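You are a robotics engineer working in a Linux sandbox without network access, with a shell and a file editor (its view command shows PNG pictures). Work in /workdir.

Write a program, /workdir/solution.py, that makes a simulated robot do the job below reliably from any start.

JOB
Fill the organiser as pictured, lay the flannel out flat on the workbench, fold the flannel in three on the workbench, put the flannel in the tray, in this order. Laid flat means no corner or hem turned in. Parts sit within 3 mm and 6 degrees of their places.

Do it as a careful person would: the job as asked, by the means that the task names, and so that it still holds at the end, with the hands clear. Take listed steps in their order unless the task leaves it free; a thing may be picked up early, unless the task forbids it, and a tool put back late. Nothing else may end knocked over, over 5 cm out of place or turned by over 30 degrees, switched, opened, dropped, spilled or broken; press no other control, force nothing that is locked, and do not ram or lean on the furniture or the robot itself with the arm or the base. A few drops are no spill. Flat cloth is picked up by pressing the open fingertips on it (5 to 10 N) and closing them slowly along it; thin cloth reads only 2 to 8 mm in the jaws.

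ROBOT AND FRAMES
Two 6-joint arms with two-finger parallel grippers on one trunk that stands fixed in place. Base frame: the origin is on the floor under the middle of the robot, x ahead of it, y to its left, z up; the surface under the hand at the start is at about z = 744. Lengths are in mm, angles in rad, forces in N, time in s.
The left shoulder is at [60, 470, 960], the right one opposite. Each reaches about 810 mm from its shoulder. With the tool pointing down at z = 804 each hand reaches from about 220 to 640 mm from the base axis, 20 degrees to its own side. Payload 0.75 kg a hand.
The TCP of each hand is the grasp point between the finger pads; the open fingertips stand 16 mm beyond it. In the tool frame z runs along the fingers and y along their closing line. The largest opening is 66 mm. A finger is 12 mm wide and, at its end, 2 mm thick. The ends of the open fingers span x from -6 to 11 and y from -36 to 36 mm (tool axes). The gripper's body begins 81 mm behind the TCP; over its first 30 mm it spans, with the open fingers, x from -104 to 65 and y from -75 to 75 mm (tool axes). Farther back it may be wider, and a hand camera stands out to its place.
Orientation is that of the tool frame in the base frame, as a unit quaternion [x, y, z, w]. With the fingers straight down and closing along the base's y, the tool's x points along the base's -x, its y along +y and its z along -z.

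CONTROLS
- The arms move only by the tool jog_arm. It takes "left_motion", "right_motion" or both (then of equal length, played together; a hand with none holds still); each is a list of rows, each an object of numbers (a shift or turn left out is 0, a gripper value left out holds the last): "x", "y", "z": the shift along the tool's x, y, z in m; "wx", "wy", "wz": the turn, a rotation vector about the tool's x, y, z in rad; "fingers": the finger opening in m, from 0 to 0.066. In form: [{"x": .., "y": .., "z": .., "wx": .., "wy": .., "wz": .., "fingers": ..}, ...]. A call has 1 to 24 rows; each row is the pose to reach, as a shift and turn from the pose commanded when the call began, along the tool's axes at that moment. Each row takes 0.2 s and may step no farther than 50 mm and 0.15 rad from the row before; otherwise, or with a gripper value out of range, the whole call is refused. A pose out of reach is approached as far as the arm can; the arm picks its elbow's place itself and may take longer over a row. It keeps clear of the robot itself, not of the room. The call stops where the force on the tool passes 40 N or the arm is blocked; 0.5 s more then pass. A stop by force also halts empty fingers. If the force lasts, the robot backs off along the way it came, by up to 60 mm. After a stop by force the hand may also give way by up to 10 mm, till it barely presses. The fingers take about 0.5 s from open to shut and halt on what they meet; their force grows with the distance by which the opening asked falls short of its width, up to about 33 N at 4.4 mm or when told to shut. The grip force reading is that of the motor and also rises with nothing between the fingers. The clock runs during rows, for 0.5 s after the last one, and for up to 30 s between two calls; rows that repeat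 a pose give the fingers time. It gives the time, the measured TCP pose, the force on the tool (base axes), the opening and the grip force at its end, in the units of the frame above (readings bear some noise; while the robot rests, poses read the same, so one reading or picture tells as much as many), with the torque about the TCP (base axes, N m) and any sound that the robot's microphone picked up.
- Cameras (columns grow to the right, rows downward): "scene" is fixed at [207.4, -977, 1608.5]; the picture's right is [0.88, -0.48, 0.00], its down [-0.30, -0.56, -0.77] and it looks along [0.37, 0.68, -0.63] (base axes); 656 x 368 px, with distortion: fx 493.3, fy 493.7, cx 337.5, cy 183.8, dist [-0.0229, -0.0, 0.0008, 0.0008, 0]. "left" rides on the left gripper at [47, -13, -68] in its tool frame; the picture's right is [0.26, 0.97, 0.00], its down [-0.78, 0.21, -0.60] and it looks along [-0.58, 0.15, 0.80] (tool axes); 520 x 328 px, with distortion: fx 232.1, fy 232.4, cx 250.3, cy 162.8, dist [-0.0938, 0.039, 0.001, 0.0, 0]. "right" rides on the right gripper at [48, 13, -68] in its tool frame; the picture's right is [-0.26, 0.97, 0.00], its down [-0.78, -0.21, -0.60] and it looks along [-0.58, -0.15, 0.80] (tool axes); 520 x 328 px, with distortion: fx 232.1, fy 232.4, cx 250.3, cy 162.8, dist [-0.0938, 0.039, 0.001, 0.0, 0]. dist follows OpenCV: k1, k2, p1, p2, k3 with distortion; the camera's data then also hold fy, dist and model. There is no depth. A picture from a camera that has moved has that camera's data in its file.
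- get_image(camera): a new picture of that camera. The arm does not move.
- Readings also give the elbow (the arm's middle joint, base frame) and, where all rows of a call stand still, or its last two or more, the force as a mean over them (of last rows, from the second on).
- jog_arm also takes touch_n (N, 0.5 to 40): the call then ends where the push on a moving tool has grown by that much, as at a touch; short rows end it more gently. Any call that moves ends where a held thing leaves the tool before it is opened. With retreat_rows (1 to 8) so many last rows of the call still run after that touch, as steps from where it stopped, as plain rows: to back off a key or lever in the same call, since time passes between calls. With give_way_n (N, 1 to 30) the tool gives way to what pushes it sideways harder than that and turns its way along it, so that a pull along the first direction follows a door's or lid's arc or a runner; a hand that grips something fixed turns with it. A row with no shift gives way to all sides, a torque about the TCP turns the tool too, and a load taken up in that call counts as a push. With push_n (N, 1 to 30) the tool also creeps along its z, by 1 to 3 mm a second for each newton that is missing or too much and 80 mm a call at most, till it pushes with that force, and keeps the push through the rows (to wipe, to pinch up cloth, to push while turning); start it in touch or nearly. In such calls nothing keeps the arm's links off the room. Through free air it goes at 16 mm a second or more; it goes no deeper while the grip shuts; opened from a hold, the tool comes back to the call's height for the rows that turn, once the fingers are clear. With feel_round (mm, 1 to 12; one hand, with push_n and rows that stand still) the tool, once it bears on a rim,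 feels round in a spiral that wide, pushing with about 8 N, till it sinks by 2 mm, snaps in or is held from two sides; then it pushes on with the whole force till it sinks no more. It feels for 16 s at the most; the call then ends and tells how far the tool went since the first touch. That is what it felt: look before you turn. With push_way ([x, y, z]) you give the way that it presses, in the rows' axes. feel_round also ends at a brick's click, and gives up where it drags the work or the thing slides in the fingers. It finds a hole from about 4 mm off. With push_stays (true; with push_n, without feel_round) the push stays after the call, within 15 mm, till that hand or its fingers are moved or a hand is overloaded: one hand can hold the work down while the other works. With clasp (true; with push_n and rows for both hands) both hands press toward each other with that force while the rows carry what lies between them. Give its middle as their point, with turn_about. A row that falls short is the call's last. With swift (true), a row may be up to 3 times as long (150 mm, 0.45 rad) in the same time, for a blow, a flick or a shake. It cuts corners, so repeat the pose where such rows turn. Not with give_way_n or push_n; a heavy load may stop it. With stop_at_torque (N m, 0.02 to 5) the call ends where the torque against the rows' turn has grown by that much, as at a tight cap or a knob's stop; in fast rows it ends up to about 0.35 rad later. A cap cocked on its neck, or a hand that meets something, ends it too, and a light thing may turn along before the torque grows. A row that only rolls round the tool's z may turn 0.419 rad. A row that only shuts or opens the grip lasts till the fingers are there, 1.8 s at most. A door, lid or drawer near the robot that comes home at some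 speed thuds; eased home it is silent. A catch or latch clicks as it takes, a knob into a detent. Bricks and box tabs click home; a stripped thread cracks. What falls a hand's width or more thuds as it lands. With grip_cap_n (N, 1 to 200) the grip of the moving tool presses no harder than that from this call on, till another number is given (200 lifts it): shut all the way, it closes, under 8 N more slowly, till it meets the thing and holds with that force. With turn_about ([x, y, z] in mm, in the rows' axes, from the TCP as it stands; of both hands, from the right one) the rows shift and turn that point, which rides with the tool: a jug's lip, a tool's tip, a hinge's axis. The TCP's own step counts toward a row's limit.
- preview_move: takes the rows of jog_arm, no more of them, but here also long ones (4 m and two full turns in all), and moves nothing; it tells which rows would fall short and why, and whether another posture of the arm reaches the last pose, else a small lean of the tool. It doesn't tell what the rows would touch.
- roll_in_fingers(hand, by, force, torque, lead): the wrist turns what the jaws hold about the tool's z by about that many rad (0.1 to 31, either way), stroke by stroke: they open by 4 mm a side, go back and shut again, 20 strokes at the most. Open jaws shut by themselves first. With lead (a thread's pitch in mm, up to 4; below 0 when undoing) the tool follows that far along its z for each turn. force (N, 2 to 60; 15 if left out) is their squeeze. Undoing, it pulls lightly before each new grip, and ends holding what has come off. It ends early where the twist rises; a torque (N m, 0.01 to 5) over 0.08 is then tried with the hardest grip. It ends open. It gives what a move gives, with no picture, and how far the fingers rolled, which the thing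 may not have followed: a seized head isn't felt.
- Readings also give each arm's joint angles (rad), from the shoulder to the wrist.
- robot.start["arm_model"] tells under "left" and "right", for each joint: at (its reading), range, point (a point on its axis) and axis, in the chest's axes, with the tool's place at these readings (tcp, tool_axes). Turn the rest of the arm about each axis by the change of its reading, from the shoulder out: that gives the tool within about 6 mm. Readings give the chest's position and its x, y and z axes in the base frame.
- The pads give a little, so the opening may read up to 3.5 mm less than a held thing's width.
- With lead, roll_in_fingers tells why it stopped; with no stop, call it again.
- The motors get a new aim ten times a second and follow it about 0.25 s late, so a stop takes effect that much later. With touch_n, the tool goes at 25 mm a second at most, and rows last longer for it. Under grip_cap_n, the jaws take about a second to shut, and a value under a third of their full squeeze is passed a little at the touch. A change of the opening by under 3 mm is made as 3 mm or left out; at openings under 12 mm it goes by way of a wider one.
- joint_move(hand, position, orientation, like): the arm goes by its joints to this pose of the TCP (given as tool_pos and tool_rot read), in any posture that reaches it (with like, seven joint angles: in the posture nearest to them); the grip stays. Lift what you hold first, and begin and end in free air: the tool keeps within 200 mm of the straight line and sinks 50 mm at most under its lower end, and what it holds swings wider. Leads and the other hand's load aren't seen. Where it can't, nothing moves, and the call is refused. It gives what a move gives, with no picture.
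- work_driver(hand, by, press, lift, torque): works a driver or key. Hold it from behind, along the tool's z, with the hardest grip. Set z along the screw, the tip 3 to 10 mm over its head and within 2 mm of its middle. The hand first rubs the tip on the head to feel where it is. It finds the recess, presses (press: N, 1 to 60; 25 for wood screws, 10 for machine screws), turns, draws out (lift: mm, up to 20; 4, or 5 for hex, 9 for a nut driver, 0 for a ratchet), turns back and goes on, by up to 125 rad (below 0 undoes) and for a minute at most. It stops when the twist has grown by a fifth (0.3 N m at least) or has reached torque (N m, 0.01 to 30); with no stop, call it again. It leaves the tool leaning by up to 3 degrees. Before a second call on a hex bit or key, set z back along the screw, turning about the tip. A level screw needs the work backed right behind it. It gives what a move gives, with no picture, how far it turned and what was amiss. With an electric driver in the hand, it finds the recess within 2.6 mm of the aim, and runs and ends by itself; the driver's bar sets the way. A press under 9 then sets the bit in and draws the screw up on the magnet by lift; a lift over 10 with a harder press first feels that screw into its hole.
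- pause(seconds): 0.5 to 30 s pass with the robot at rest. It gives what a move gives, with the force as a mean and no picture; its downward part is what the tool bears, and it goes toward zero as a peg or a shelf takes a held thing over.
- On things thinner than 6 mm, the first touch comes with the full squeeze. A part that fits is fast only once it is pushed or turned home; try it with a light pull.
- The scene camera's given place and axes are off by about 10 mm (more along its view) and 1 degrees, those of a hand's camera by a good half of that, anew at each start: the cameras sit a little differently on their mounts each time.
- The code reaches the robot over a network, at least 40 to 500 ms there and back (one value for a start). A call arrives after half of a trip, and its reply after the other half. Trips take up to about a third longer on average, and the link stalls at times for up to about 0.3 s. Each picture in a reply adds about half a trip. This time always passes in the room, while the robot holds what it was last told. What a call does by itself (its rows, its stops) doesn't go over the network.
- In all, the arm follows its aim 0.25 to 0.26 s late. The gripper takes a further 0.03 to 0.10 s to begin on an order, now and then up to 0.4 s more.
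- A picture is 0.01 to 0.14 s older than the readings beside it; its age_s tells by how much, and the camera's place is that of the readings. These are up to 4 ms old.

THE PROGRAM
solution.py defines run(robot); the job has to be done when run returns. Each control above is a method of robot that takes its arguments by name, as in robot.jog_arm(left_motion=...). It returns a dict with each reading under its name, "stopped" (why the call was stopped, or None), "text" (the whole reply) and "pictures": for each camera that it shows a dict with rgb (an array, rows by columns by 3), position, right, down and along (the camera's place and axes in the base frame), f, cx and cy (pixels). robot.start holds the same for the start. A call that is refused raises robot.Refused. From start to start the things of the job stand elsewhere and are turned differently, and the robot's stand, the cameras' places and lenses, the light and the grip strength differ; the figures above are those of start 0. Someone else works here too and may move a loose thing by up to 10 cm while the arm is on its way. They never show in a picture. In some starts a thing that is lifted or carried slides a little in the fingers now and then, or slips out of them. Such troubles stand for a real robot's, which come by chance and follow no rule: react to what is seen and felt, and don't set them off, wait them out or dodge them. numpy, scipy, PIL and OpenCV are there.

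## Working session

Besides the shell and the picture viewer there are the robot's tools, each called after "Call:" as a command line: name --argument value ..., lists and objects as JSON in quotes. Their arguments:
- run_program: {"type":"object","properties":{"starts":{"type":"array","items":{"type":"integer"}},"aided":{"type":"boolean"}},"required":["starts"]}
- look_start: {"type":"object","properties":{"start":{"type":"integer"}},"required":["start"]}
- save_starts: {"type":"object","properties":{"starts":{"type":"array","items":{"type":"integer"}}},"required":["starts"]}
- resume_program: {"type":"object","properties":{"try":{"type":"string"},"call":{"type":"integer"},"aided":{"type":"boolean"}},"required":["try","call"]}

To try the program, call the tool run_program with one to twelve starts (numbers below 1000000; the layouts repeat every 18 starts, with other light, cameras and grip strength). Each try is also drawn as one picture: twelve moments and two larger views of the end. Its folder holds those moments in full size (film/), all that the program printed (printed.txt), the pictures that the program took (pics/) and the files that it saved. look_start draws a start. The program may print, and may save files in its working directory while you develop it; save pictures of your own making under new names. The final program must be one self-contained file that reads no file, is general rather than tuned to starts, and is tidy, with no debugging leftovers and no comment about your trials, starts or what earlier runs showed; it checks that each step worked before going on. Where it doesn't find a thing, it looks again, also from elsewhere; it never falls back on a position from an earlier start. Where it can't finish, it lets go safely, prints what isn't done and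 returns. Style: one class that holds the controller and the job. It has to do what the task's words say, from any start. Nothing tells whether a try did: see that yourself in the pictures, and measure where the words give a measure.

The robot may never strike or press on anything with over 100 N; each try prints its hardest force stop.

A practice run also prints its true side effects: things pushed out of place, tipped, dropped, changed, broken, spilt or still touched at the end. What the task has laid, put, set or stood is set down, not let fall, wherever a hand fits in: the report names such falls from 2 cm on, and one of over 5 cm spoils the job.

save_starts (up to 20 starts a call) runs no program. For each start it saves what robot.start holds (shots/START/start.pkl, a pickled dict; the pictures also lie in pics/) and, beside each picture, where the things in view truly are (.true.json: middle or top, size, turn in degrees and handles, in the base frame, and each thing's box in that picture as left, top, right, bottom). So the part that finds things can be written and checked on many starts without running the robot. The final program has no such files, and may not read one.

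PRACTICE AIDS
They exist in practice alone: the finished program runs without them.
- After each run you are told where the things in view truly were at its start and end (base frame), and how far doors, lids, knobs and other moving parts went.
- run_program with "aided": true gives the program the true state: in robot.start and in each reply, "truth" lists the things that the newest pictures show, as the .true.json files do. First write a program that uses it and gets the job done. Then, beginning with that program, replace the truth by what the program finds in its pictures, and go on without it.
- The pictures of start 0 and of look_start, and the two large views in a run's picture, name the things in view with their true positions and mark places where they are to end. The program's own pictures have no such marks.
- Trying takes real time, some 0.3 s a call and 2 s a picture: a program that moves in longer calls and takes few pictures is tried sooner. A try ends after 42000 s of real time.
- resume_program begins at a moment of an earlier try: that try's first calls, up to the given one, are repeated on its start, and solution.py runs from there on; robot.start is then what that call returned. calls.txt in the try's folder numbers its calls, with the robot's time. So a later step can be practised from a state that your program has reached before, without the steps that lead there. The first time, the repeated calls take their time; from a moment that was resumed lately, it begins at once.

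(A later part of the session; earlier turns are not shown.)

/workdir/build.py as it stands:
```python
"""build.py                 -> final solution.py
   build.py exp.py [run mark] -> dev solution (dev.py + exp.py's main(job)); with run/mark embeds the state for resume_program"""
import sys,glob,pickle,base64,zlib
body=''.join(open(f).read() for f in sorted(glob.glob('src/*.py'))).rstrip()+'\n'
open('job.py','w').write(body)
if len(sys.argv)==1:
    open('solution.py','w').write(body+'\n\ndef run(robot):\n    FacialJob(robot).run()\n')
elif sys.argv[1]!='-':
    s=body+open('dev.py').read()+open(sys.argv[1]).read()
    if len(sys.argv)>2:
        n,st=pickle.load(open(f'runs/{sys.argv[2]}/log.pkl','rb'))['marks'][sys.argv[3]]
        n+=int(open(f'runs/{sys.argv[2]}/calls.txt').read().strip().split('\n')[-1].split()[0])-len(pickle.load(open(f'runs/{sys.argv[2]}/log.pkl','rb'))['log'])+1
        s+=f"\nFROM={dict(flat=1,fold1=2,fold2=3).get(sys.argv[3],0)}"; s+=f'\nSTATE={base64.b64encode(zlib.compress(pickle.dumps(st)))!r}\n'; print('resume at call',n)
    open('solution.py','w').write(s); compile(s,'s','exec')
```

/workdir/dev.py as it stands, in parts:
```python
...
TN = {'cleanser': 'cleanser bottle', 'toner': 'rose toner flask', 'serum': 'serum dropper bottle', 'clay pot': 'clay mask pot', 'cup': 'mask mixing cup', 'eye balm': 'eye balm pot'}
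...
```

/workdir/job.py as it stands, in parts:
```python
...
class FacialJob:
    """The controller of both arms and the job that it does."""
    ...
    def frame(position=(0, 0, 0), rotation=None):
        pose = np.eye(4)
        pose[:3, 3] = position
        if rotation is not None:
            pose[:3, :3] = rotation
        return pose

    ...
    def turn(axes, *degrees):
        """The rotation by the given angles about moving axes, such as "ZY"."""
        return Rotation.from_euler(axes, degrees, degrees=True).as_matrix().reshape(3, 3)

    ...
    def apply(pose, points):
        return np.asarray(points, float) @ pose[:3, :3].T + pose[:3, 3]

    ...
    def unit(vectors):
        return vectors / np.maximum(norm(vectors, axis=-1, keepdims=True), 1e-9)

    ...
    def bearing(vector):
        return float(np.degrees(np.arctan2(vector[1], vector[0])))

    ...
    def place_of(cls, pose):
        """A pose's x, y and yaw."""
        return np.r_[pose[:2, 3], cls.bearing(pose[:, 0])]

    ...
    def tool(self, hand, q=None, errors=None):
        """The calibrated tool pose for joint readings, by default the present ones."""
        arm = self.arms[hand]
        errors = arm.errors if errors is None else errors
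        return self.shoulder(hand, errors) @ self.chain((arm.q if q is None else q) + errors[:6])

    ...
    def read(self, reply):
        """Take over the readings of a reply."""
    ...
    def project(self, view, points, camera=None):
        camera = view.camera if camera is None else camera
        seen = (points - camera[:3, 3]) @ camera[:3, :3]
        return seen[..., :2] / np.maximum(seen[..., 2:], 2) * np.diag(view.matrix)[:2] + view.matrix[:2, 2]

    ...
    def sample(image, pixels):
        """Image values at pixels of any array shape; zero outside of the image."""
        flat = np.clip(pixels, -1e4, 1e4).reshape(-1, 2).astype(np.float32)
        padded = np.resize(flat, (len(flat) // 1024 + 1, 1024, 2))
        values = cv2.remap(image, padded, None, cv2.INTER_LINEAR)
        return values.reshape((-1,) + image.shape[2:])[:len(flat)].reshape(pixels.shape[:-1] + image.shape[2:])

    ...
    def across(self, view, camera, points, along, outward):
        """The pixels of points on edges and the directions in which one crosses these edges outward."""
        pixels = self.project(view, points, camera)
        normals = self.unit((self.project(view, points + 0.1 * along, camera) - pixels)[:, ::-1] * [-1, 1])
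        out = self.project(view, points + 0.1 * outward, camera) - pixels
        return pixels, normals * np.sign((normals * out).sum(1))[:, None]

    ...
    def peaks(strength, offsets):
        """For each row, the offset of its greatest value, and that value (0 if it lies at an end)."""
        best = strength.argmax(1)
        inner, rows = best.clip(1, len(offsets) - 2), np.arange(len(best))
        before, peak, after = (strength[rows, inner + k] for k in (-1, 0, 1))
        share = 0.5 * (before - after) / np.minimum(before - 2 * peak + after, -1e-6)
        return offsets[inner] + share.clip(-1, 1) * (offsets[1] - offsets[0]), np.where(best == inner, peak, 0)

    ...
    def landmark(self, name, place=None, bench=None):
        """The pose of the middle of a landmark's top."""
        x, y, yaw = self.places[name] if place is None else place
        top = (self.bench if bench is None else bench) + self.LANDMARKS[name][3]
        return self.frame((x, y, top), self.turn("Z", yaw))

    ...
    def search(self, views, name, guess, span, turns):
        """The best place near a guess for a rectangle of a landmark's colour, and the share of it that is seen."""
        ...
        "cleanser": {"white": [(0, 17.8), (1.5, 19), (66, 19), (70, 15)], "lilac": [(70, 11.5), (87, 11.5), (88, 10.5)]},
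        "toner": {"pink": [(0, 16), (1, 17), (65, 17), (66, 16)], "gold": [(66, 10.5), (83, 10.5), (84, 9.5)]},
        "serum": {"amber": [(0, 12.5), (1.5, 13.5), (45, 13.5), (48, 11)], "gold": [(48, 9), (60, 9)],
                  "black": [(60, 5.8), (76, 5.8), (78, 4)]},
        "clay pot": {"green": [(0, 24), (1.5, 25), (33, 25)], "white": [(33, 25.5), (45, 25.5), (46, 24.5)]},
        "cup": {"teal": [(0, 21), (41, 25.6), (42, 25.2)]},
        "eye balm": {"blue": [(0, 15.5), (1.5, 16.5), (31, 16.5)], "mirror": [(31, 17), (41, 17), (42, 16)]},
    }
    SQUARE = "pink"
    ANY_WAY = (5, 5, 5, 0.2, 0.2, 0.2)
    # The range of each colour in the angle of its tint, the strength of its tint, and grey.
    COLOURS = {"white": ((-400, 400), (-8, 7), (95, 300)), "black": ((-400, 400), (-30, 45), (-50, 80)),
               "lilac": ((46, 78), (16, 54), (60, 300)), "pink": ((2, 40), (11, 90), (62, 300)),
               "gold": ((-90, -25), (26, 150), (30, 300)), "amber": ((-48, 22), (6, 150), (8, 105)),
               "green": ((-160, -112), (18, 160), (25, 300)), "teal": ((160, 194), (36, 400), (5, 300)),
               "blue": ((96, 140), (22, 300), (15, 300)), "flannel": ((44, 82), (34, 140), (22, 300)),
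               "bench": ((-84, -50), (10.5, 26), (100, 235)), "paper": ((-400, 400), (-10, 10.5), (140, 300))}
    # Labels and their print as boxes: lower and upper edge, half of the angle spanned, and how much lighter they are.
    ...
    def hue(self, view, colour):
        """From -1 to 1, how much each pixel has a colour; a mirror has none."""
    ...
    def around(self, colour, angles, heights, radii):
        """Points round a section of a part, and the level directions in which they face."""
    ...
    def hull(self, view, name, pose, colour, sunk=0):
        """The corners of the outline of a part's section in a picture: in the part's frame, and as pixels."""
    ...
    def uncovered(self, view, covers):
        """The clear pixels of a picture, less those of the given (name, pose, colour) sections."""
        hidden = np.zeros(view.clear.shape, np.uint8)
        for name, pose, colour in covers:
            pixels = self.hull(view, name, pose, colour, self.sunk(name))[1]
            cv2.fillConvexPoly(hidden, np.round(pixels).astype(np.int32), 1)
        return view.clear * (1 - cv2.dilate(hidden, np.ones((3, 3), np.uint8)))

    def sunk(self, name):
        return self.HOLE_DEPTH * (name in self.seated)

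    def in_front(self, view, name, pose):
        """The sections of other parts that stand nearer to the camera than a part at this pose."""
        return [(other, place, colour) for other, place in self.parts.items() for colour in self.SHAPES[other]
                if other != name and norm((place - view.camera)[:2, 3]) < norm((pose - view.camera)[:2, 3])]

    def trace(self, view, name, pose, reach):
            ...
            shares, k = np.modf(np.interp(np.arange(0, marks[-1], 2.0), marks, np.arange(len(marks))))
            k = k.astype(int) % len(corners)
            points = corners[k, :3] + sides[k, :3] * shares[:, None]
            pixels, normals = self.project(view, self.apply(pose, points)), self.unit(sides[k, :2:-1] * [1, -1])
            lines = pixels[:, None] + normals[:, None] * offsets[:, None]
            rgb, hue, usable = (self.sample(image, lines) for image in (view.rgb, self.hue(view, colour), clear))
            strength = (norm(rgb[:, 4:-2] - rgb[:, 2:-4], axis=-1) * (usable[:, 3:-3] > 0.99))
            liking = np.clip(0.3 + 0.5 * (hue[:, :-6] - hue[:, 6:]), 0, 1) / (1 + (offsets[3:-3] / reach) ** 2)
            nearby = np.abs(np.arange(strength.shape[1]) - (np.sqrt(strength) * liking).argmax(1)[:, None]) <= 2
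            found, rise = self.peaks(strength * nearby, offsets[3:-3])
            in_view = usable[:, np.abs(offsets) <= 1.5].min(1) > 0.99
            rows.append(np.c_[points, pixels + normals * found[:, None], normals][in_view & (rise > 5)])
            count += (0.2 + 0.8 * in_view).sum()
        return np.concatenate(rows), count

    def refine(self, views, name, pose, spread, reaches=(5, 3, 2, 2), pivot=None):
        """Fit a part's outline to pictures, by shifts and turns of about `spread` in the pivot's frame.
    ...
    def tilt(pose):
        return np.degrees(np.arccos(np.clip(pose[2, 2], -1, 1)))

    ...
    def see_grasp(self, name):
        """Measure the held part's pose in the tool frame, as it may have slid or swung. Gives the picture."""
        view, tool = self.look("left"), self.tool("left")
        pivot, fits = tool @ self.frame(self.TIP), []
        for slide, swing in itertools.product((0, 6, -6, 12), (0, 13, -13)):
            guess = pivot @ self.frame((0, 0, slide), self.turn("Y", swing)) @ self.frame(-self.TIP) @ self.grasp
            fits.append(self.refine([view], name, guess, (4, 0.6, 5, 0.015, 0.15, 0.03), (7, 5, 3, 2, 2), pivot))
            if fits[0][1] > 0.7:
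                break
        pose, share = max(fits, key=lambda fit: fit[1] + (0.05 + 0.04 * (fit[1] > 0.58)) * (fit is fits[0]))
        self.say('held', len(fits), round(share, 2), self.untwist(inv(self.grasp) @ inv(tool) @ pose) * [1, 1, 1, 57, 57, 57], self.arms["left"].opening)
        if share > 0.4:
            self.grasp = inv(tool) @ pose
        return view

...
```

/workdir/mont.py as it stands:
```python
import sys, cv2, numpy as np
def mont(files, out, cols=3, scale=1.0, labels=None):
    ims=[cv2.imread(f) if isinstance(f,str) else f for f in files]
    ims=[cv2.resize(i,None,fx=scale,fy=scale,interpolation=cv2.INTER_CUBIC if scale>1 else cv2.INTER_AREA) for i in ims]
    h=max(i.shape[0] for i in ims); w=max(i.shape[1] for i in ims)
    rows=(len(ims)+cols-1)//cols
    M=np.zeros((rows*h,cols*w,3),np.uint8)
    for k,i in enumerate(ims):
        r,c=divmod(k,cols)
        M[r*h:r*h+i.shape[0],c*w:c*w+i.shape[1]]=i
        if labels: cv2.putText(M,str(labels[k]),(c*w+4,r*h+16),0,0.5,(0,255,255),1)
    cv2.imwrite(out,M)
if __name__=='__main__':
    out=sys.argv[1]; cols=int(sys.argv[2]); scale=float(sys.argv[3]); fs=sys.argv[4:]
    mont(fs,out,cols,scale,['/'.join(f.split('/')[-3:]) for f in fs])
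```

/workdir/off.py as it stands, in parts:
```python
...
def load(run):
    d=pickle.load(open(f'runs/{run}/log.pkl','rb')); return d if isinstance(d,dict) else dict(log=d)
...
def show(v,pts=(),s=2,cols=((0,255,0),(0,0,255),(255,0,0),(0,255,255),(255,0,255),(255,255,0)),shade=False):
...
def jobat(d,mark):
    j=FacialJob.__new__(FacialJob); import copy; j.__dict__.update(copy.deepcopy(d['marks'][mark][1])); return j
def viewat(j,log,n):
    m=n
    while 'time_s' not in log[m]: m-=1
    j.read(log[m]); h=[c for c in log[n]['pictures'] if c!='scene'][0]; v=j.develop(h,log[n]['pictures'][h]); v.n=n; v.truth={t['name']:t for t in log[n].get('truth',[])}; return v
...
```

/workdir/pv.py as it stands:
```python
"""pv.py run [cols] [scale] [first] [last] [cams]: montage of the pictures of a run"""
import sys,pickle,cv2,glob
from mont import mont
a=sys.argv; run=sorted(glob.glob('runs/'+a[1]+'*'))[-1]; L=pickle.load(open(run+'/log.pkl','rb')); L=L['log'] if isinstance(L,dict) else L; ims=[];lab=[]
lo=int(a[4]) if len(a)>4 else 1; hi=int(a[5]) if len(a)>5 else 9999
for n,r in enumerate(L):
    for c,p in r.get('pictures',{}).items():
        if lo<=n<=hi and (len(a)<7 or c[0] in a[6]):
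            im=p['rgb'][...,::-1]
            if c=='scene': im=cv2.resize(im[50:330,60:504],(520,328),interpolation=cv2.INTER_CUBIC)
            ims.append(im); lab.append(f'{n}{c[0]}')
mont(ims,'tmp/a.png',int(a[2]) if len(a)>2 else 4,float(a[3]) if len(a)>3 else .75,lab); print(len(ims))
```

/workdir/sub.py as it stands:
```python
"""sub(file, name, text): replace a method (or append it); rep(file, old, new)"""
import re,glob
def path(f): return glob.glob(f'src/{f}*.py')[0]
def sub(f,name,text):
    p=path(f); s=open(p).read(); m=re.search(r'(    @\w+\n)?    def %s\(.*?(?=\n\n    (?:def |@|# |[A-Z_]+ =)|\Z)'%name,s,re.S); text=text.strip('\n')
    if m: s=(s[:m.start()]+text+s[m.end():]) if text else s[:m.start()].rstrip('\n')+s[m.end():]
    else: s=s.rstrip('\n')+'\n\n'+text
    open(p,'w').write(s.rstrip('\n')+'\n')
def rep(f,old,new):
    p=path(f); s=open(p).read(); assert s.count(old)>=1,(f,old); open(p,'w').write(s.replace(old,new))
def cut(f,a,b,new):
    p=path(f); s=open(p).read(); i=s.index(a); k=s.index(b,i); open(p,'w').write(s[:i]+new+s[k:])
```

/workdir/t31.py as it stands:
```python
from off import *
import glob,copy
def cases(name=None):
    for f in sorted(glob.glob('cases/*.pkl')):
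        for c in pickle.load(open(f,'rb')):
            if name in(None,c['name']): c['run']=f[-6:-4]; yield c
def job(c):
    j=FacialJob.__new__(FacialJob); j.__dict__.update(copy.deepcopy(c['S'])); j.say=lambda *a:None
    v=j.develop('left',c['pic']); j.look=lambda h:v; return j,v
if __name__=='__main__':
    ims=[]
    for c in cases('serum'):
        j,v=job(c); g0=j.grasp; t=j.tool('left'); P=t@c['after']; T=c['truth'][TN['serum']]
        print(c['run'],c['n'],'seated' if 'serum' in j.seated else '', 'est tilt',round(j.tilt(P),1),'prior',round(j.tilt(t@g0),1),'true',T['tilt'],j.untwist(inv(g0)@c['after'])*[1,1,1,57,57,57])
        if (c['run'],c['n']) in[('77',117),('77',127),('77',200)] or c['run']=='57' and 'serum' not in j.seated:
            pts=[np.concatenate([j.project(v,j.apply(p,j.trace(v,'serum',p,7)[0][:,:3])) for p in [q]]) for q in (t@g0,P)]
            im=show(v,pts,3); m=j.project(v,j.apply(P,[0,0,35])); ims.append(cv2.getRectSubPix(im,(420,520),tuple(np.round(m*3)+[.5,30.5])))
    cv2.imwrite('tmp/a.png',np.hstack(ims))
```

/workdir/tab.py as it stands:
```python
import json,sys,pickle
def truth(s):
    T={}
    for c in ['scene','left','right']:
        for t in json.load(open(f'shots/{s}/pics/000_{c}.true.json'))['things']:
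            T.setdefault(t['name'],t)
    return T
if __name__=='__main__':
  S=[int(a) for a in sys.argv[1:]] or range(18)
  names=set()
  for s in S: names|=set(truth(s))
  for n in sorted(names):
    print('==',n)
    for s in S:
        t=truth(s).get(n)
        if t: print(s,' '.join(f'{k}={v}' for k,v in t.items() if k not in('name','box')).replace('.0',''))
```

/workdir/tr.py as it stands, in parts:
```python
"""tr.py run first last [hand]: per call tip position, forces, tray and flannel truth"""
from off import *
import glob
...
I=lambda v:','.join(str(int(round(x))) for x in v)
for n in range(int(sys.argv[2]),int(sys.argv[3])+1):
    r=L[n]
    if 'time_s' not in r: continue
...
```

View /workdir/tmp/a.png

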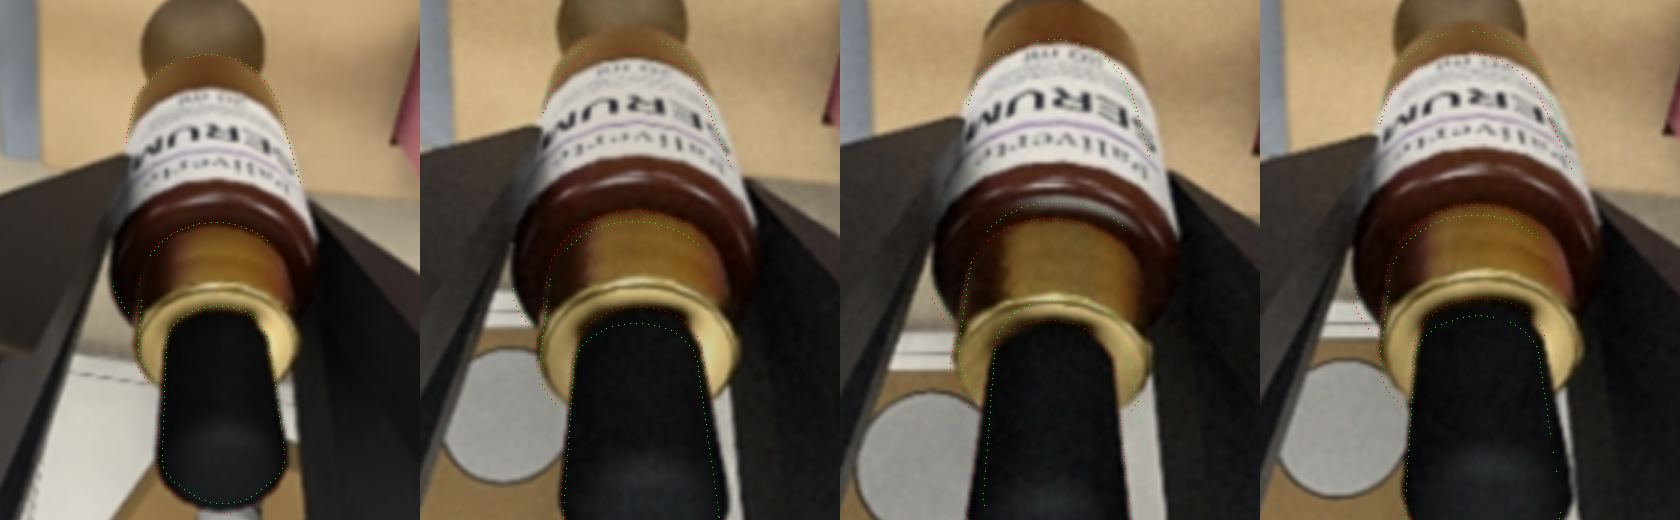

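```bash
cd /workdir && cat > t32.py <<'E'
from t31 import *
from multiprocessing import Pool
def f(c):
    j,v=job(c); n=c['name']; g0=j.grasp; t=j.tool('left'); S=[]; j.say=lambda *a:S.append(a); j.see_grasp(n); T=c['truth'][TN[n]]
    return n,c['run'],c['n'],n in j.seated,T['tilt'],j.tilt(t@c['after']),j.tilt(t@j.grasp),S[0][2],(t@j.grasp-t@g0)[:3,3]
R=Pool(2).map(f,list(cases(sys.argv[1] if len(sys.argv)>1 else None)))
for n in FacialJob.HOLES:
    r=[x for x in R if x[0]==n]
    if not r: continue
    print(n,len(r),'old',np.mean([abs(x[5]-x[4]) for x in r]).round(2),'new',np.mean([abs(x[6]-x[4]) for x in r]).round(2),'share',np.percentile([x[7] for x in r],[0,50])*100,'shift',np.median([x[8] for x in r if not x[3]],0))
    for x in r:
        if abs(x[6]-x[4])>2 or x[4]>4: print('   ',*x[1:5],round(x[6],1),*x[7:])
E
python3 - <<'E'
from sub import *
rep('50',"""            nearby = np.abs(np.arange(strength""","""            if colour != "white":
                liking *= (self.sample(self.hue(view, "white"), lines[:, :-6]) < 0) | (points[:, 2:] > 5)
            nearby = np.abs(np.arange(strength""")
E
python3 build.py - ; OMP_NUM_THREADS=1 python3 t32.py
```

```text
cleanser 17 old 0.36 new 0.36 share [71. 76.] shift [-0.1  0.1  0.4]
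toner 16 old 0.47 new 0.47 share [60. 65.] shift [ 0.1 -0.1  0.5]
serum 25 old 2.76 new 2.79 share [54. 64.] shift [-0.3 -0.2  0.5]
    77 117 False 0 3.7 0.62 [ 1.1 -0.4  1.9]
    77 127 False 10 2.8 0.64 [-0.3  0.3 -0.1]
    77 134 False 8 1.1 0.63 [-0.4  0.1 -0.1]
    77 145 False 8 0.9 0.61 [-0.2  0.1 -0.2]
    77 152 False 9 1.3 0.57 [-0.3  0.2 -0.1]
    77 159 False 8 0.3 0.55 [-0.2  0.1 -0. ]
    77 173 False 8 0.4 0.54 [0. 0. 0.]
    77 200 False 0 6.3 0.59 [ 3.  -0.4  3.2]
    77 208 False 10 3.7 0.62 [-1.6  0.6 -0.4]
clay pot 17 old 0.88 new 0.87 share [63. 70.] shift [-0.2  0.1  0.1]
cup 16 old 0.95 new 0.95 share [66.  76.5] shift [0.4 0.7 1.6]
    65 194 True 0 2.3 0.71 [-1.1 -1.4 -0.4]
    70 289 True 0 2.1 0.72 [-1.4 -1.4 -0.2]
eye balm 20 old 0.83 new 0.8 share [64. 70.] shift [-0.  -0.2  1.3]
    73 259 False 1 3.0 0.72 [-0.6 -0.3  1.6]
```

```bash
cd /workdir && python3 - <<'E'
from t31 import *
for c in cases('serum'):
    if (c['run'],c['n']) in[('77',117),('77',127),('57',140),('66',127)]:
        j,v=job(c); P=j.tool('left')@j.grasp
        px=j.project(v,j.apply(P,[(-13.5,0,z) for z in np.arange(-24,20,2.5)]))
        print(c['run'],c['n'],norm(px[0]-px[1]).round(1),norm(px[-1]-px[-2]).round(1)); print(' ',j.sample(v.grey,px).round().astype(int)); print(' ',np.hypot(j.sample(v.red,px),j.sample(v.blue,px)).round().astype(int)); print(' ',np.degrees(np.arctan2(j.sample(v.blue,px),j.sample(v.red,px))).round().astype(int))
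E
```

```text
57 140 1.2 2.1
  [ 88  91  94  96  96  95  91  87  83  79  75  70  68  67  65  62  83 182]
  [33 33 32 32 32 33 35 38 42 46 55 67 74 76 77 74 37  9]
  [-59 -59 -59 -59 -59 -60 -60 -61 -61 -60 -58 -57 -57 -56 -55 -53 -45 -46]
66 127 1.3 2.3
  [ 78  82  85  88  91  91  90  86  82  77  66  62  60  58  56  54 153 181]
  [37 37 37 37 37 38 39 42 45 51 68 81 85 87 88 71 14  3]
  [-59 -60 -61 -62 -62 -63 -63 -63 -62 -59 -56 -55 -54 -53 -53 -48 -38 -52]
77 117 1.2 2.2
  [ 94  97  98  99  97  94  92  91  87  82  78  77  74  73  73 183 193 197]
  [31 32 31 31 31 32 34 37 45 57 64 66 66 67 46 10  5  4]
  [-59 -60 -59 -57 -57 -58 -60 -61 -61 -61 -60 -60 -59 -59 -54 -53 -59 -64]
77 127 0.9 1.8
  [ 64  63  61  62  63  62  62  62  63  61  59 104 181 197 205 207 192 196]
  [74 82 84 82 81 82 82 82 79 76 62 28 10  5  4  4  4  4]
  [-56 -58 -58 -58 -57 -56 -55 -54 -53 -52 -46 -39 -44 -61 -63 -64 -72 -83]
```

```bash
cd /workdir && python3 - <<'E'
from sub import *
sub('50','trace','''
    def outlines(self, view, name, pose):
        """A part's edges in a picture, as (colour inside, clear pixels, points in the part's frame, normals)."""
        eye = self.apply(inv(pose), view.camera[:3, 3])
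        order = sorted(self.SHAPES[name].items(), key=lambda item: max(item[1][0][0] - eye[2], eye[2] - item[1][-1][0]))
        covers = self.in_front(view, name, pose)
        for colour, rings in order:
            clear = self.uncovered(view, covers)
            covers.append((name, pose, colour))
            corners = np.concatenate(self.hull(view, name, pose, colour, self.sunk(name)), axis=1)
            sides = np.roll(corners, -1, 0) - corners
            marks = np.r_[0, np.cumsum(norm(sides[:, 3:], axis=1))]
            shares, k = np.modf(np.interp(np.arange(0, marks[-1], 2.0), marks, np.arange(len(marks))))
            k = k.astype(int) % len(corners)
            yield colour, clear, corners[k, :3] + sides[k, :3] * shares[:, None], self.unit(sides[k, :2:-1] * [1, -1])
            if colour == self.FAINT and name == self.held and name not in self.seated:
                points, facing = self.around(colour, np.arange(120, 241, 3), self.LABELS[name][0][0], rings[1][1])
                shown = (self.unit((eye - points) * [1, 1, 0]) * facing).sum(1) > 0.2
                edge = points[shown], np.cross([0, 0, 1], facing[shown]), np.array([0, 0, -1])
                yield "white", clear, edge[0], self.across(view, inv(pose) @ view.camera, *edge)[1]

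    def trace(self, view, name, pose, reach):
        """Find a part's edges within so many pixels of where they are expected.

        Gives rows of (point in the part's frame, pixel found, normal), and how many were looked for.
        """
        rows, count = [], 0
        offsets = np.arange(-reach - 2, reach + 2.1, 0.5)
        for colour, clear, points, normals in self.outlines(view, name, pose):
            pixels = self.project(view, self.apply(pose, points))
            lines = pixels[:, None] + normals[:, None] * offsets[:, None]
            rgb, hue, usable = (self.sample(image, lines) for image in (view.rgb, self.hue(view, colour), clear))
            strength = (norm(rgb[:, 4:-2] - rgb[:, 2:-4], axis=-1) * (usable[:, 3:-3] > 0.99))
            liking = np.clip(0.3 + 0.5 * (hue[:, :-6] - hue[:, 6:]), 0, 1) / (1 + (offsets[3:-3] / reach) ** 2)
            nearby = np.abs(np.arange(strength.shape[1]) - (np.sqrt(strength) * liking).argmax(1)[:, None]) <= 2
            found, rise = self.peaks(strength * nearby, offsets[3:-3])
            in_view = usable[:, np.abs(offsets) <= 1.5].min(1) > 0.99
            rows.append(np.c_[points, pixels + normals * found[:, None], normals][in_view & (rise > 5)])
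            count += (0.2 + 0.8 * in_view).sum()
        return np.concatenate(rows), count
''')
rep('50','''    SQUARE = "pink"
''','''    # The section that is square, and the one whose foot shows so little that its label's edge has to help.
    SQUARE, FAINT = "pink", "amber"
''')
E
python3 build.py - ; sed -i 's/if abs(x\[6\]-x\[4\])>2 or x\[4\]>4:/if abs(x[6]-x[4])>2 or x[4]>4 or len(sys.argv)>1 and not x[3]:/' t32.py; OMP_NUM_THREADS=1 python3 t32.py serum
```

```text
serum 25 old 2.76 new 2.3 share [56. 65.] shift [-0.3 -0.1  0.5]
    57 140 False 0 0.9 0.71 [ 0.1 -0.2  2.1]
    61 114 False 0 0.6 0.65 [-0.1 -0.1  0.5]
    64 128 False 0 0.6 0.78 [-0.1 -0.1  1.3]
    65 111 False 0 0.7 0.71 [-0.3 -0.1  1. ]
    66 127 False 0 1.9 0.67 [-0.3 -0.3  2.3]
    70 183 False 0 1.2 0.68 [ 0.2 -0.2  1.4]
    73 146 False 1 1.1 0.75 [ 0.3 -0.9 -2.7]
    73 165 False 0 0.9 0.7 [-0.2 -0.1  1.6]
    77 117 False 0 1.8 0.68 [-1.   0.2  1.6]
    77 127 False 10 4.2 0.57 [-1.6  0.5 -0.2]
    77 134 False 8 1.7 0.61 [-1.   0.1 -0.2]
    77 145 False 8 1.0 0.6 [-0.3  0.1 -0.2]
    77 152 False 9 2.4 0.56 [-1.5  0.  -0.1]
    77 159 False 8 1.0 0.57 [-1.  -0.  -0.1]
    77 173 False 8 2.2 0.62 [ 1.7 -0.9  0.2]
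    77 200 False 0 0.7 0.69 [-1.3  0.1  1.1]
    77 208 False 10 3.9 0.6 [-1.9  0.4 -0.5]
```

```bash
cd /workdir && cat > t33.py <<'E'
from t31 import *
import itertools
ims=[]
C=list(cases('serum')); G=[c for c in C if (c['run'],c['n'])==('77',117)][0]['S']['grasp']
for c in C:
    if (c['run'],c['n']) in[('77',127),('77',145),('77',117)]:
        j,v=job(c); j.grasp=G; t=j.tool('left'); pivot=t@j.frame(j.TIP); print(c['n'])
        for slide,swing in itertools.product((0,6,-6),(0,7,13,-13)):
            g=pivot@j.frame((0,0,slide),j.turn('Y',swing))@j.frame(-j.TIP)@j.grasp
            p,s=j.refine([v],'serum',g,(4,.6,5,.015,.15,.03),(7,5,3,2,2),pivot)
            print('  ',slide,swing,round(s,2),round(j.tilt(p),1),(p-t@G)[:3,3],end='\n'*(swing<0))
            if slide==0 and swing in (0,13) and c['n']!=117:
                rows=j.trace(v,'serum',p,2)[0]; im=show(v,[np.concatenate([j.project(v,j.apply(p,o[2])) for o in j.outlines(v,'serum',p)]),rows[:,3:5]],4); m=j.project(v,j.apply(p,[0,0,35])); ims.append(cv2.getRectSubPix(im,(440,640),tuple(np.round(m*4)+[.5,60.5])))
cv2.imwrite('tmp/a.png',np.hstack(ims))
E
python3 t33.py
```

```text
117
   0 0 0.68 1.8 [-1.   0.2  1.6]   0 7 0.43 3.0 [-2.3  0.4  1.1]   0 13 0.34 13.4 [-5.4  0.8 -0.4]   0 -13 0.33 10.3 [ 4.5 -0.8  0.6]
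   6 0 0.43 2.3 [-0.   0.1 -1.3]   6 7 0.67 0.9 [-1.1  0.2  0.9]   6 13 0.45 4.6 [-1.5  0.5 -3.1]   6 -13 0.33 11.1 [ 5.3 -1.2 -6.8]
   -6 0 0.32 2.3 [1.5 0.  7.1]   -6 7 0.33 7.9 [-4.2  0.7  6.3]   -6 13 0.24 11.5 [-5.6  1.3  6.1]   -6 -13 0.43 12.6 [ 7.6 -1.8  5.7]
127
   0 0 0.57 8.0 [-3.4  0.9  1.7]   0 7 0.58 8.4 [-3.6  0.9  1.6]   0 13 0.37 14.2 [-5.1  1.2  0.3]   0 -13 0.33 8.0 [ 5.3 -1.6  0.6]
   6 0 0.44 6.2 [-2.   0.8 -2.8]   6 7 0.47 11.6 [-3.5  1.2 -3.9]   6 13 0.54 10.5 [-3.9  1.1 -0.3]   6 -13 0.37 5.7 [ 3.8 -1.1 -6.5]
   -6 0 0.43 3.7 [1.2 0.2 5.2]   -6 7 0.31 8.4 [0.2 0.2 6.1]   -6 13 0.32 22.1 [-8.8  1.7  8. ]   -6 -13 0.3 8.5 [ 8.2 -1.5  6.2]
145
   0 0 0.55 3.0 [-1.1  0.2  1.3]   0 7 0.54 7.2 [-5.1  1.2  1.3]   0 13 0.58 8.2 [-5.3  1.3  0.8]   0 -13 0.28 12.4 [ 7.  -1.3 -0.7]
   6 0 0.41 2.1 [-0.7  0.4 -6.6]   6 7 0.41 8.1 [-4.7  1.3 -3.2]   6 13 0.54 9.5 [-5.4  1.4 -0.7]   6 -13 0.43 8.4 [ 3.5 -1.2 -6.5]
   -6 0 0.44 1.1 [0.3 0.3 3.8]   -6 7 0.43 2.8 [-0.8  0.6  7.5]   -6 13 0.34 14.3 [-8.1  1.6  7.3]   -6 -13 0.27 15.1 [ 7.6 -0.6 10. ]
```

View /workdir/tmp/a.png

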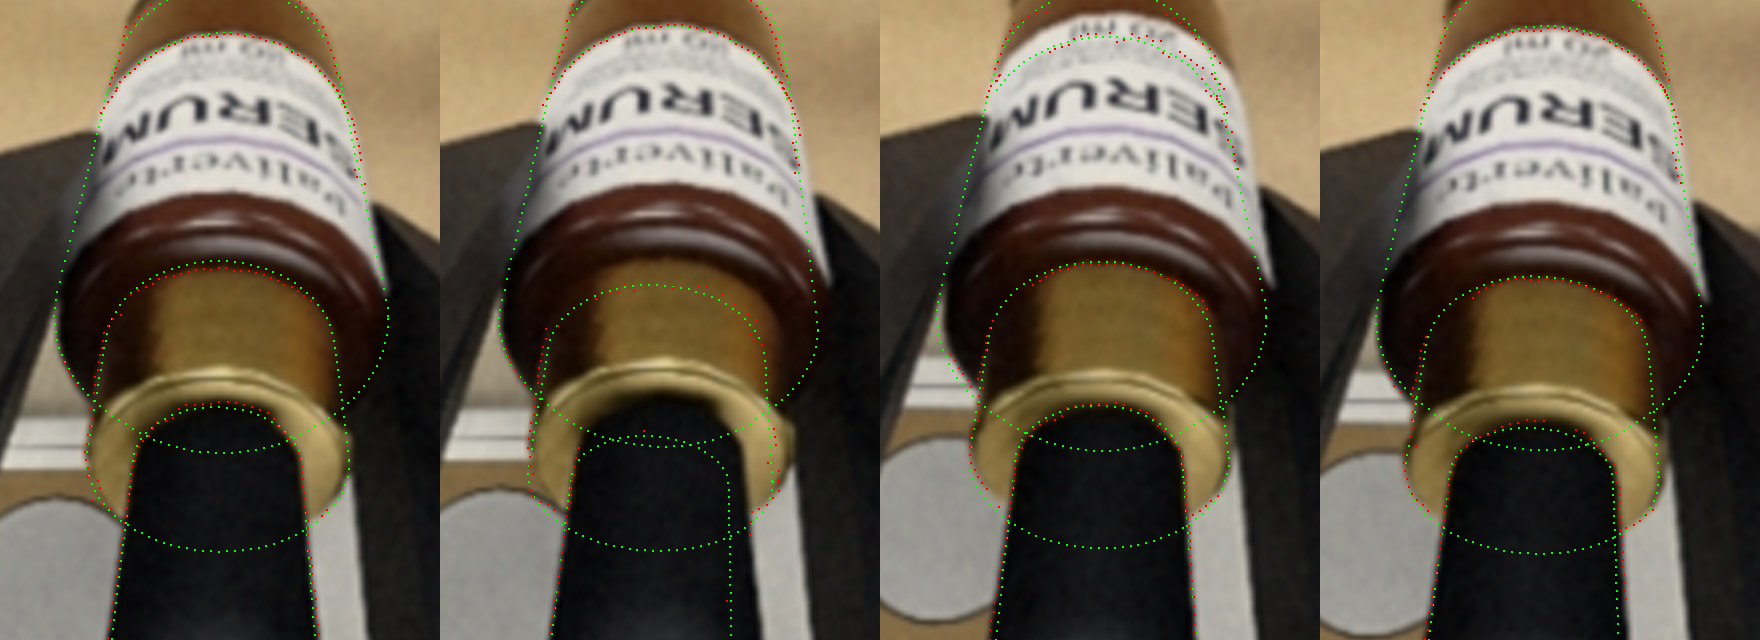

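```bash
cd /workdir && python3 - <<'E'
from sub import *
rep('60','itertools.product((0, 6, -6, 12), (0, 13, -13))','itertools.product((0, 6, -6, 12), (0, 7, -7, 14, -14))')
E
python3 build.py - ; time OMP_NUM_THREADS=1 python3 t32.py; grep -n "^\[3[2-9]" runs/041_start77/out.txt | cut -c1-150; python3 pv.py 041_start77 4 0.8 325 336 left
```

```text
cleanser 17 old 0.36 new 0.36 share [71. 76.] shift [-0.1  0.1  0.4]
toner 16 old 0.47 new 0.47 share [60. 65.] shift [ 0.1 -0.1  0.5]
serum 25 old 2.76 new 2.3 share [56. 65.] shift [-0.3 -0.1  0.5]
    77 127 False 10 4.2 0.57 [-1.6  0.5 -0.2]
    77 134 False 8 1.7 0.61 [-1.   0.1 -0.2]
    77 145 False 8 1.0 0.6 [-0.3  0.1 -0.2]
    77 152 False 9 2.4 0.56 [-1.5  0.  -0.1]
    77 159 False 8 1.0 0.57 [-1.  -0.  -0.1]
    77 173 False 8 2.2 0.62 [ 1.7 -0.9  0.2]
    77 208 False 10 3.9 0.6 [-1.9  0.4 -0.5]
clay pot 17 old 0.88 new 1.05 share [63. 72.] shift [-0.3  0.1  0.1]
cup 16 old 0.95 new 0.95 share [66.  76.5] shift [0.4 0.7 1.6]
    65 194 True 0 2.3 0.71 [-1.1 -1.4 -0.4]
    70 289 True 0 2.1 0.72 [-1.4 -1.4 -0.2]
eye balm 20 old 0.83 new 0.83 share [64. 69.] shift [-0.  -0.3  1.3]
    73 259 False 1 3.0 0.71 [-0.6 -0.3  1.6]
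1:[35] MARK surveyed
152:[328] seat eye balm 0.59 [ 1.2  0.5 -0.5] 0.7 2
153:[336] POSTPONED the organiser was not found again
6
real	0m14.261s
user	0m25.028s
sys	0m0.190s
```

View /workdir/tmp/a.png

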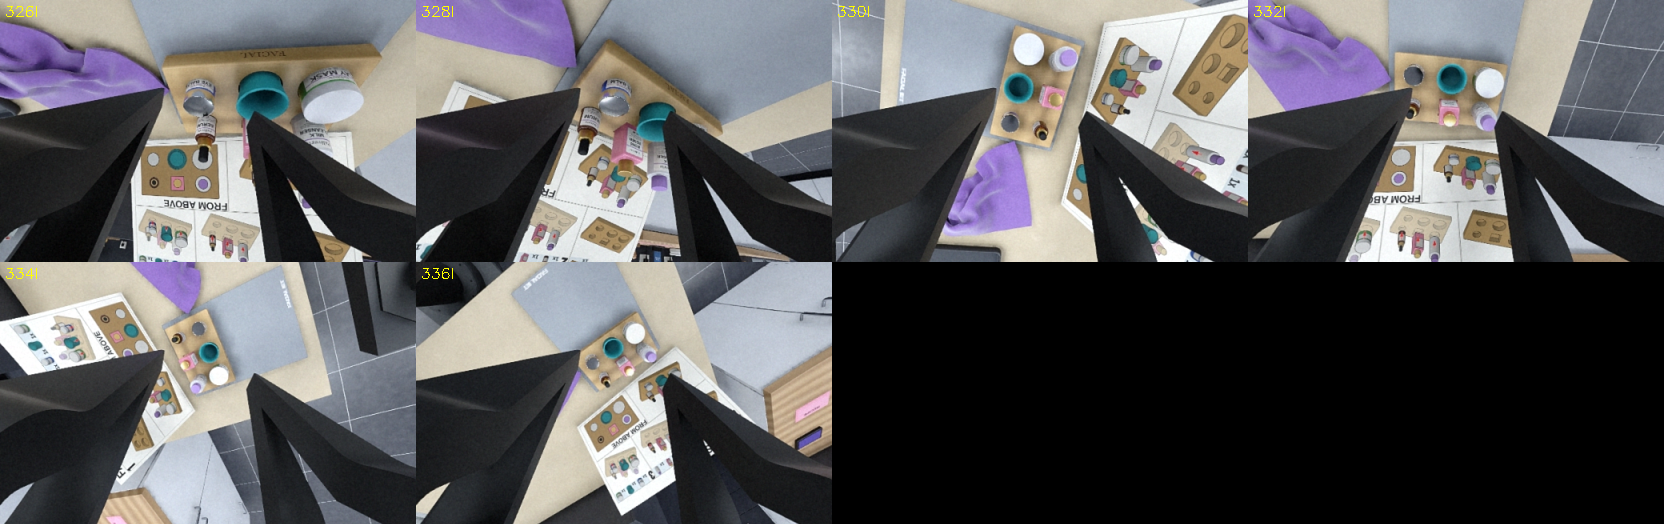

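```bash
cd /workdir && python3 - <<'E'
from off import *
d=load('041_start77'); L=d['log']; j=jobat(d,'surveyed')
V=[viewat(j,L,n) for n in (330,332,334,336)]
for vs,a in((V[:2],(125,range(-30,31,2))),(V,(330,range(-90,91,2)))):
    p,s=j.search(vs,'organiser',j.landmark('organiser'),*a); print(j.place_of(p)-j.places['organiser'],s)
E
for s in 64 65 73; do echo; sed -n '/MARK fold2/,$p' runs/041_start$s/out.txt | grep -v "pressed\|drift" | cut -c1-150 | head -22; done; cat cw.py | cut -c1-200
```

```text
[-3.   0.1  0. ] 0.05006192692369976
[ 188.2 -161.8    6. ] 0.07087543977403786

[415] MARK fold2
[415] oblong [-3.  2. 10.  8.] 6
[419] stow right [353.4 -82.1 -87.9] -1 180
[426] scooped 9.9
[452] cloth 6 0.36 [ 483.2 -209.2  -69.3] [156. 282.] [[-3, -124, 14], [32, 90, 26], [-70, 95, 7], [-60, -116, 7]] 0.33 60
[452] oblong [-37.  12.  15. -16.] 11
[452] margin -66 True
[452] oblong [-288. -239.   15.  -16.] 11
[452] hems [-9.7]
Not done: lay the flannel out flat; fold it in three; put it in the tray (no hem).
[456] FINAL 0/-2/0/0 0/-180/0/0 1/1/0/0 1/-2/0/0 0/0/0/0 1/-2/0/0
[456] INTRAY [[-121, -29], [94, -4], [71, 96], [-129, 28]]

[479] MARK fold2
[479] oblong [-1.  0.  7.  7.] 5
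[483] stow right [ 360.9  -18.4 -105.9] -1 180
[490] scooped 3.3
[500] cloth 2 0.37 [393.  106.1 -15.8] [141. 265.] [[50, -126, 10], [49, 112, 9], [-63, 108, 25], [-62, -115, 15]] 0.36 32
[500] oblong [-11.  -5.  17.  16.] 6
[500] in tray [143.1 305.2]
[504] stow right [ 356.6  -20.5 -105.8] -1 180
[511] scooped 7.3
[544] cloth 8 0.37 [ 423.9 -199.1   66.8] [152. 251.] [[-42, 113, 8], [-49, -121, 17], [68, -112, 11], [66, 120, 17]] 0.36 37
[544] oblong [ 5.  8. -1. -2.] 19
[544] in tray [-18.6 -21.6]
The job is done.
[547] FINAL 1/-2/0/0 0/-2/0/0 2/-1/0/0 1/0/0/0 0/0/0/0 1/-2/0/0
[547] INTRAY [[-187, -39], [47, -50], [40, 68], [-192, 69]]

[457] MARK fold2
[457] oblong [ 6.  4. 15. 13.] 9
[461] stow right [ 381. -118.  -90.] -1 180
[468] scooped 9.2
[492] cloth 4 0.37 [ 438.  -275.7   67.2] [150. 246.] [[64, 112, 53], [62, -104, 27], [-36, -122, 13], [-37, 106, 39]] 0.36 54
[492] oblong [ 2.  5. -1. -1.] 10
[492] in tray [-11.7  -9.9]
The job is done.
[495] FINAL 1/-1/0/0 0/-2/0/0 1/1/0/0 1/-4/0/0 1/0/0/0 1/0/0/0
[495] INTRAY [[-152, 49], [63, 31], [73, -68], [-153, -52]]
"""cw.py run first last cams cols: crops round the flannel"""
from off import *
import glob
a=sys.argv; ims=[];lab=[]; run=sorted(glob.glob('runs/'+a[1]+'*'))[-1][5:]; L=load(run)['log']
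for n,r in enumerate(L):
    for c,p in r.get('pictures',{}).items():
        if int(a[2])<=n<=int(a[3]) and c[0] in a[4]:
            im=p['rgb']; t=FacialJob.tint(im.astype(np.float32)); m=cv2.morphologyEx(((t[...,1]>28)&(t[...,0]>8)).astype(np.uint8),cv2.MORPH_OPEN,np.ones((5,5)))
            cs=cv2.findContours(m,0,1)[0]; x,y,w,h=cv2.boundingRect(max(cs,key=cv2.contourArea)) if cs else (0,0,520,328); s=int(max(w,h,70)*1.4)
            ims.append(cv2.resize(cv2.getRectSubPix(np.ascontiguousarray(im[...,::-1]),(s,s),(x+w/2,y+h/2)),(260,260),interpolation=cv2.INTER_CUBIC)); lab.append(f'{n}{c[0]}')
mont(ims[:18],'tmp/a.png',6,1,lab)
```

```bash
cd /workdir && python3 tr.py 041_start64 426 440 right 1; echo; python3 tr.py 041_start65 511 524 right 1; python3 pv.py 041_start64 4 0.8 426 448 right; ls runs/041_start64/film; grep -h "stow" runs/041*/out.txt runs/038*/out.txt
```

```text
426 jog 358,-57,11 z -1,31 yaw -178 o 10 F -4,-8,14
427 jog 353,-55,61 z -1,26 yaw -178 o 7 F 0,1,-7
428 jog 354,-54,159 z 0,0 yaw -178 o 7 F -9,-13,-2
429 jog 353,-43,257 z 0,-1 yaw -178 o 7 F -10,-17,-7
430 jog 584,-214,258 z 20,0 yaw 93 o 5 F -19,-11,-7
432 jog 584,-211,258 z 21,1 yaw 93 o 5 F 24,14,6
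433 jog 585,-212,216 z 14,1 yaw 93 o 5 F -2,-1,2
434 jog 484,-217,126 z 1,0 yaw 93 o 4 F 14,8,-2
435 jog 369,-221,21 z 27,2 yaw 93 o 5 F 3,2,7
436 jog 365,-221,19 z 27,2 yaw 93 o 40 F 2,2,4
437 jog 359,-222,99 z 27,2 yaw 93 o 40 F 0,0,-8
438 jog 359,-222,99 z 27,2 yaw 93 o 66 F 0,0,-8
439 jog 326,-450,275 z -1,0 yaw 0 o 66 F 2,0,-6
440 jog 363,-114,296 z 4,-29 yaw 89 o 66 F -9,-16,-8

511 jog 370,6,12 z 10,30 yaw 164 o 7 F -4,-6,9
512 jog 366,4,64 z 8,25 yaw 164 o 7 F 0,1,-8
513 jog 366,9,165 z 1,1 yaw 164 o 7 F -12,-18,-4
514 jog 369,20,262 z 7,20 yaw 164 o 7 F 0,0,-6
515 jog 560,-248,263 z 13,-2 yaw 75 o 7 F -19,-8,-7
516 jog 576,-270,263 z 13,-4 yaw 67 o 7 F -21,-8,-8
518 jog 518,-249,262 z 0,1 yaw 66 o 7 F 22,10,5
519 jog 518,-247,225 z 0,2 yaw 66 o 7 F 2,0,5
520 jog 425,-207,130 z 1,2 yaw 66 o 7 F 11,9,-2
521 jog 319,-156,24 z 25,-9 yaw 66 o 7 F 1,3,6
522 jog 317,-157,21 z 25,-9 yaw 66 o 40 F 1,2,3
523 jog 312,-154,103 z 27,-9 yaw 66 o 40 F 0,0,-8
524 jog 311,-153,105 z 26,-9 yaw 66 o 66 F 1,3,-6
5
00_0s.png
01_38s.png
02_71s.png
03_116s.png
04_150s.png
05_213s.png
06_271s.png
07_380s.png
08_475s.png
09_658s.png
10_772s.png
11_846s.png
[371] stow right [ 397.8 -148.8  -86.3] -1 180
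[344] stow right [364.6 -89.4 -95.8] -1 180
[419] stow right [353.4 -82.1 -87.9] -1 180
[483] stow right [ 360.9  -18.4 -105.9] -1 180
[504] stow right [ 356.6  -20.5 -105.8] -1 180
[368] stow right [360. -26. -90.] 1 0
[503] stow right [374.1 -79.5 -91.6] 1 0
[461] stow right [ 381. -118.  -90.] -1 180
[357] stow right [381. -28. -90.] 1 180
[395] stow right [397.8 -33.1 -95. ] 1 0
[471] stow right [324.5 -68.5 -90. ] -1 180
```

View /workdir/tmp/a.png

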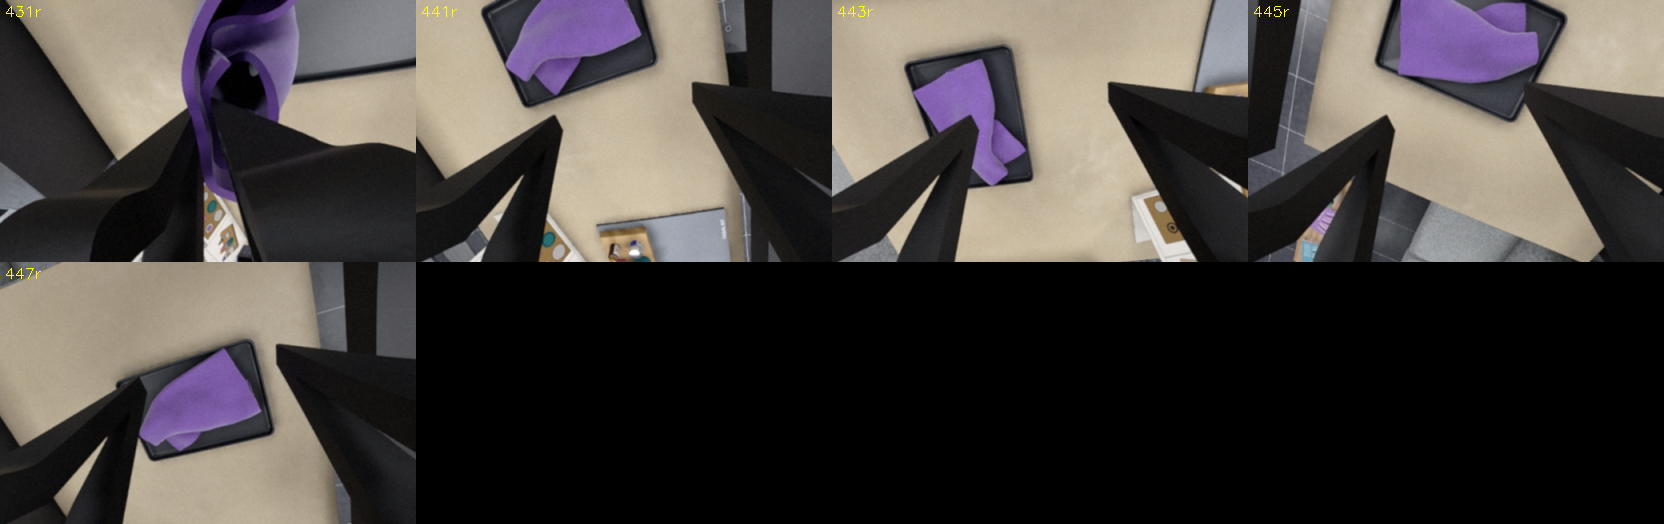

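```bash
cd /workdir && cat > hs.py <<'E'
"""hs.py RUN..: hanging packet: openings, true corners, hand picture"""
from off import *
import glob,re
ims=[];lab=[]
for run in [r for a in sys.argv[1:] for r in sorted(glob.glob(f'runs/{a}*'))]:
    o=open(run+'/out.txt').read(); ms=list(re.finditer(r'\[(\d+)\] scooped (\S+)',o))
    if not ms: continue
    d=load(run[5:]); L=d['log']; j=jobat(d,list(d['marks'])[-1]); n=int(ms[-1][1]); s=run[9:]+' '+' '.join(str(r['right_opening']) for r in L[n:n+11] if r.get('right_opening',99)<20)
    for k in range(n+1,n+9):
        if 'right' in L[k].get('pictures',{}):
            ims.append(L[k]['pictures']['right']['rgb'][...,::-1][:,130:420]); lab.append(run[9:]); j.read(L[k-1]); f=[t for t in L[k]['truth'] if t['name']=='flannel'][0]
            T=j.frame(j.apply(j.tool('right'),j.TIP),j.turn('Z',j.bearing(j.tool('right')[:,0]))); s+=' '+str(j.apply(inv(T),f['own_corners']).round().astype(int).tolist()); break
    print(s)
mont(ims,'tmp/a.png',5,1,lab)
E
python3 hs.py 038 041
```

```text
start40 8.7 6.9 6.9 6.9 6.6 6.6 6.6 6.6 7.2 [[-37, -4, 3], [5, -31, -228], [87, -15, -208], [54, 16, 24]]
start44 8.6 6.4 6.4 6.4 6.4 6.4 6.4 6.4 6.4 [[-46, 21, -7], [0, -26, -242], [110, 5, -193], [49, -8, 35]]
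start52 8.1 6.8 6.6 6.6 6.6 6.6 6.6 6.6 7.2 [[30, 7, 9], [21, 32, -219], [-85, -2, -217], [-45, -34, 17]]
start57 8.4 6.6 6.6 6.6 6.3 6.3 6.3 6.3 6.9 [[31, 6, 6], [11, 12, -235], [-75, 35, -227], [-54, 44, 11]]
start61 7.0 6.7 6.5 6.5 6.2 6.2 6.2 6.2 6.5 [[54, -5, 4], [27, 17, -236], [-92, 22, -213], [-59, -16, 21]]
start64 9.9 7.0 6.7 6.7 4.6 4.6 4.6 4.3 4.6 [[23, -13, 9], [-13, 23, -220], [-95, 0, -212], [-60, -32, 20]]
start65 7.3 6.9 6.9 6.9 6.9 6.9 6.9 6.9 6.9 6.9 [[37, -3, 12], [33, 12, -229], [-93, 6, -209], [-66, -21, 18]]
start66 7.8 7.0 6.7 7.0 6.7 6.7 6.7 6.7 6.7 [[-42, 14, 14], [-46, -8, -227], [62, -32, -223], [59, -16, 17]]
start70 8.4 6.3 6.3 6.3 6.3 6.3 6.3 6.3 6.6 [[-21, 2, 7], [-31, -32, -233], [32, -41, -229], [77, -18, 7]]
start73 9.2 6.7 6.7 6.7 6.7 6.7 6.7 6.7 6.7 6.7 [[-59, 4, 15], [-31, 31, -223], [61, 47, -229], [41, -6, 7]]
```

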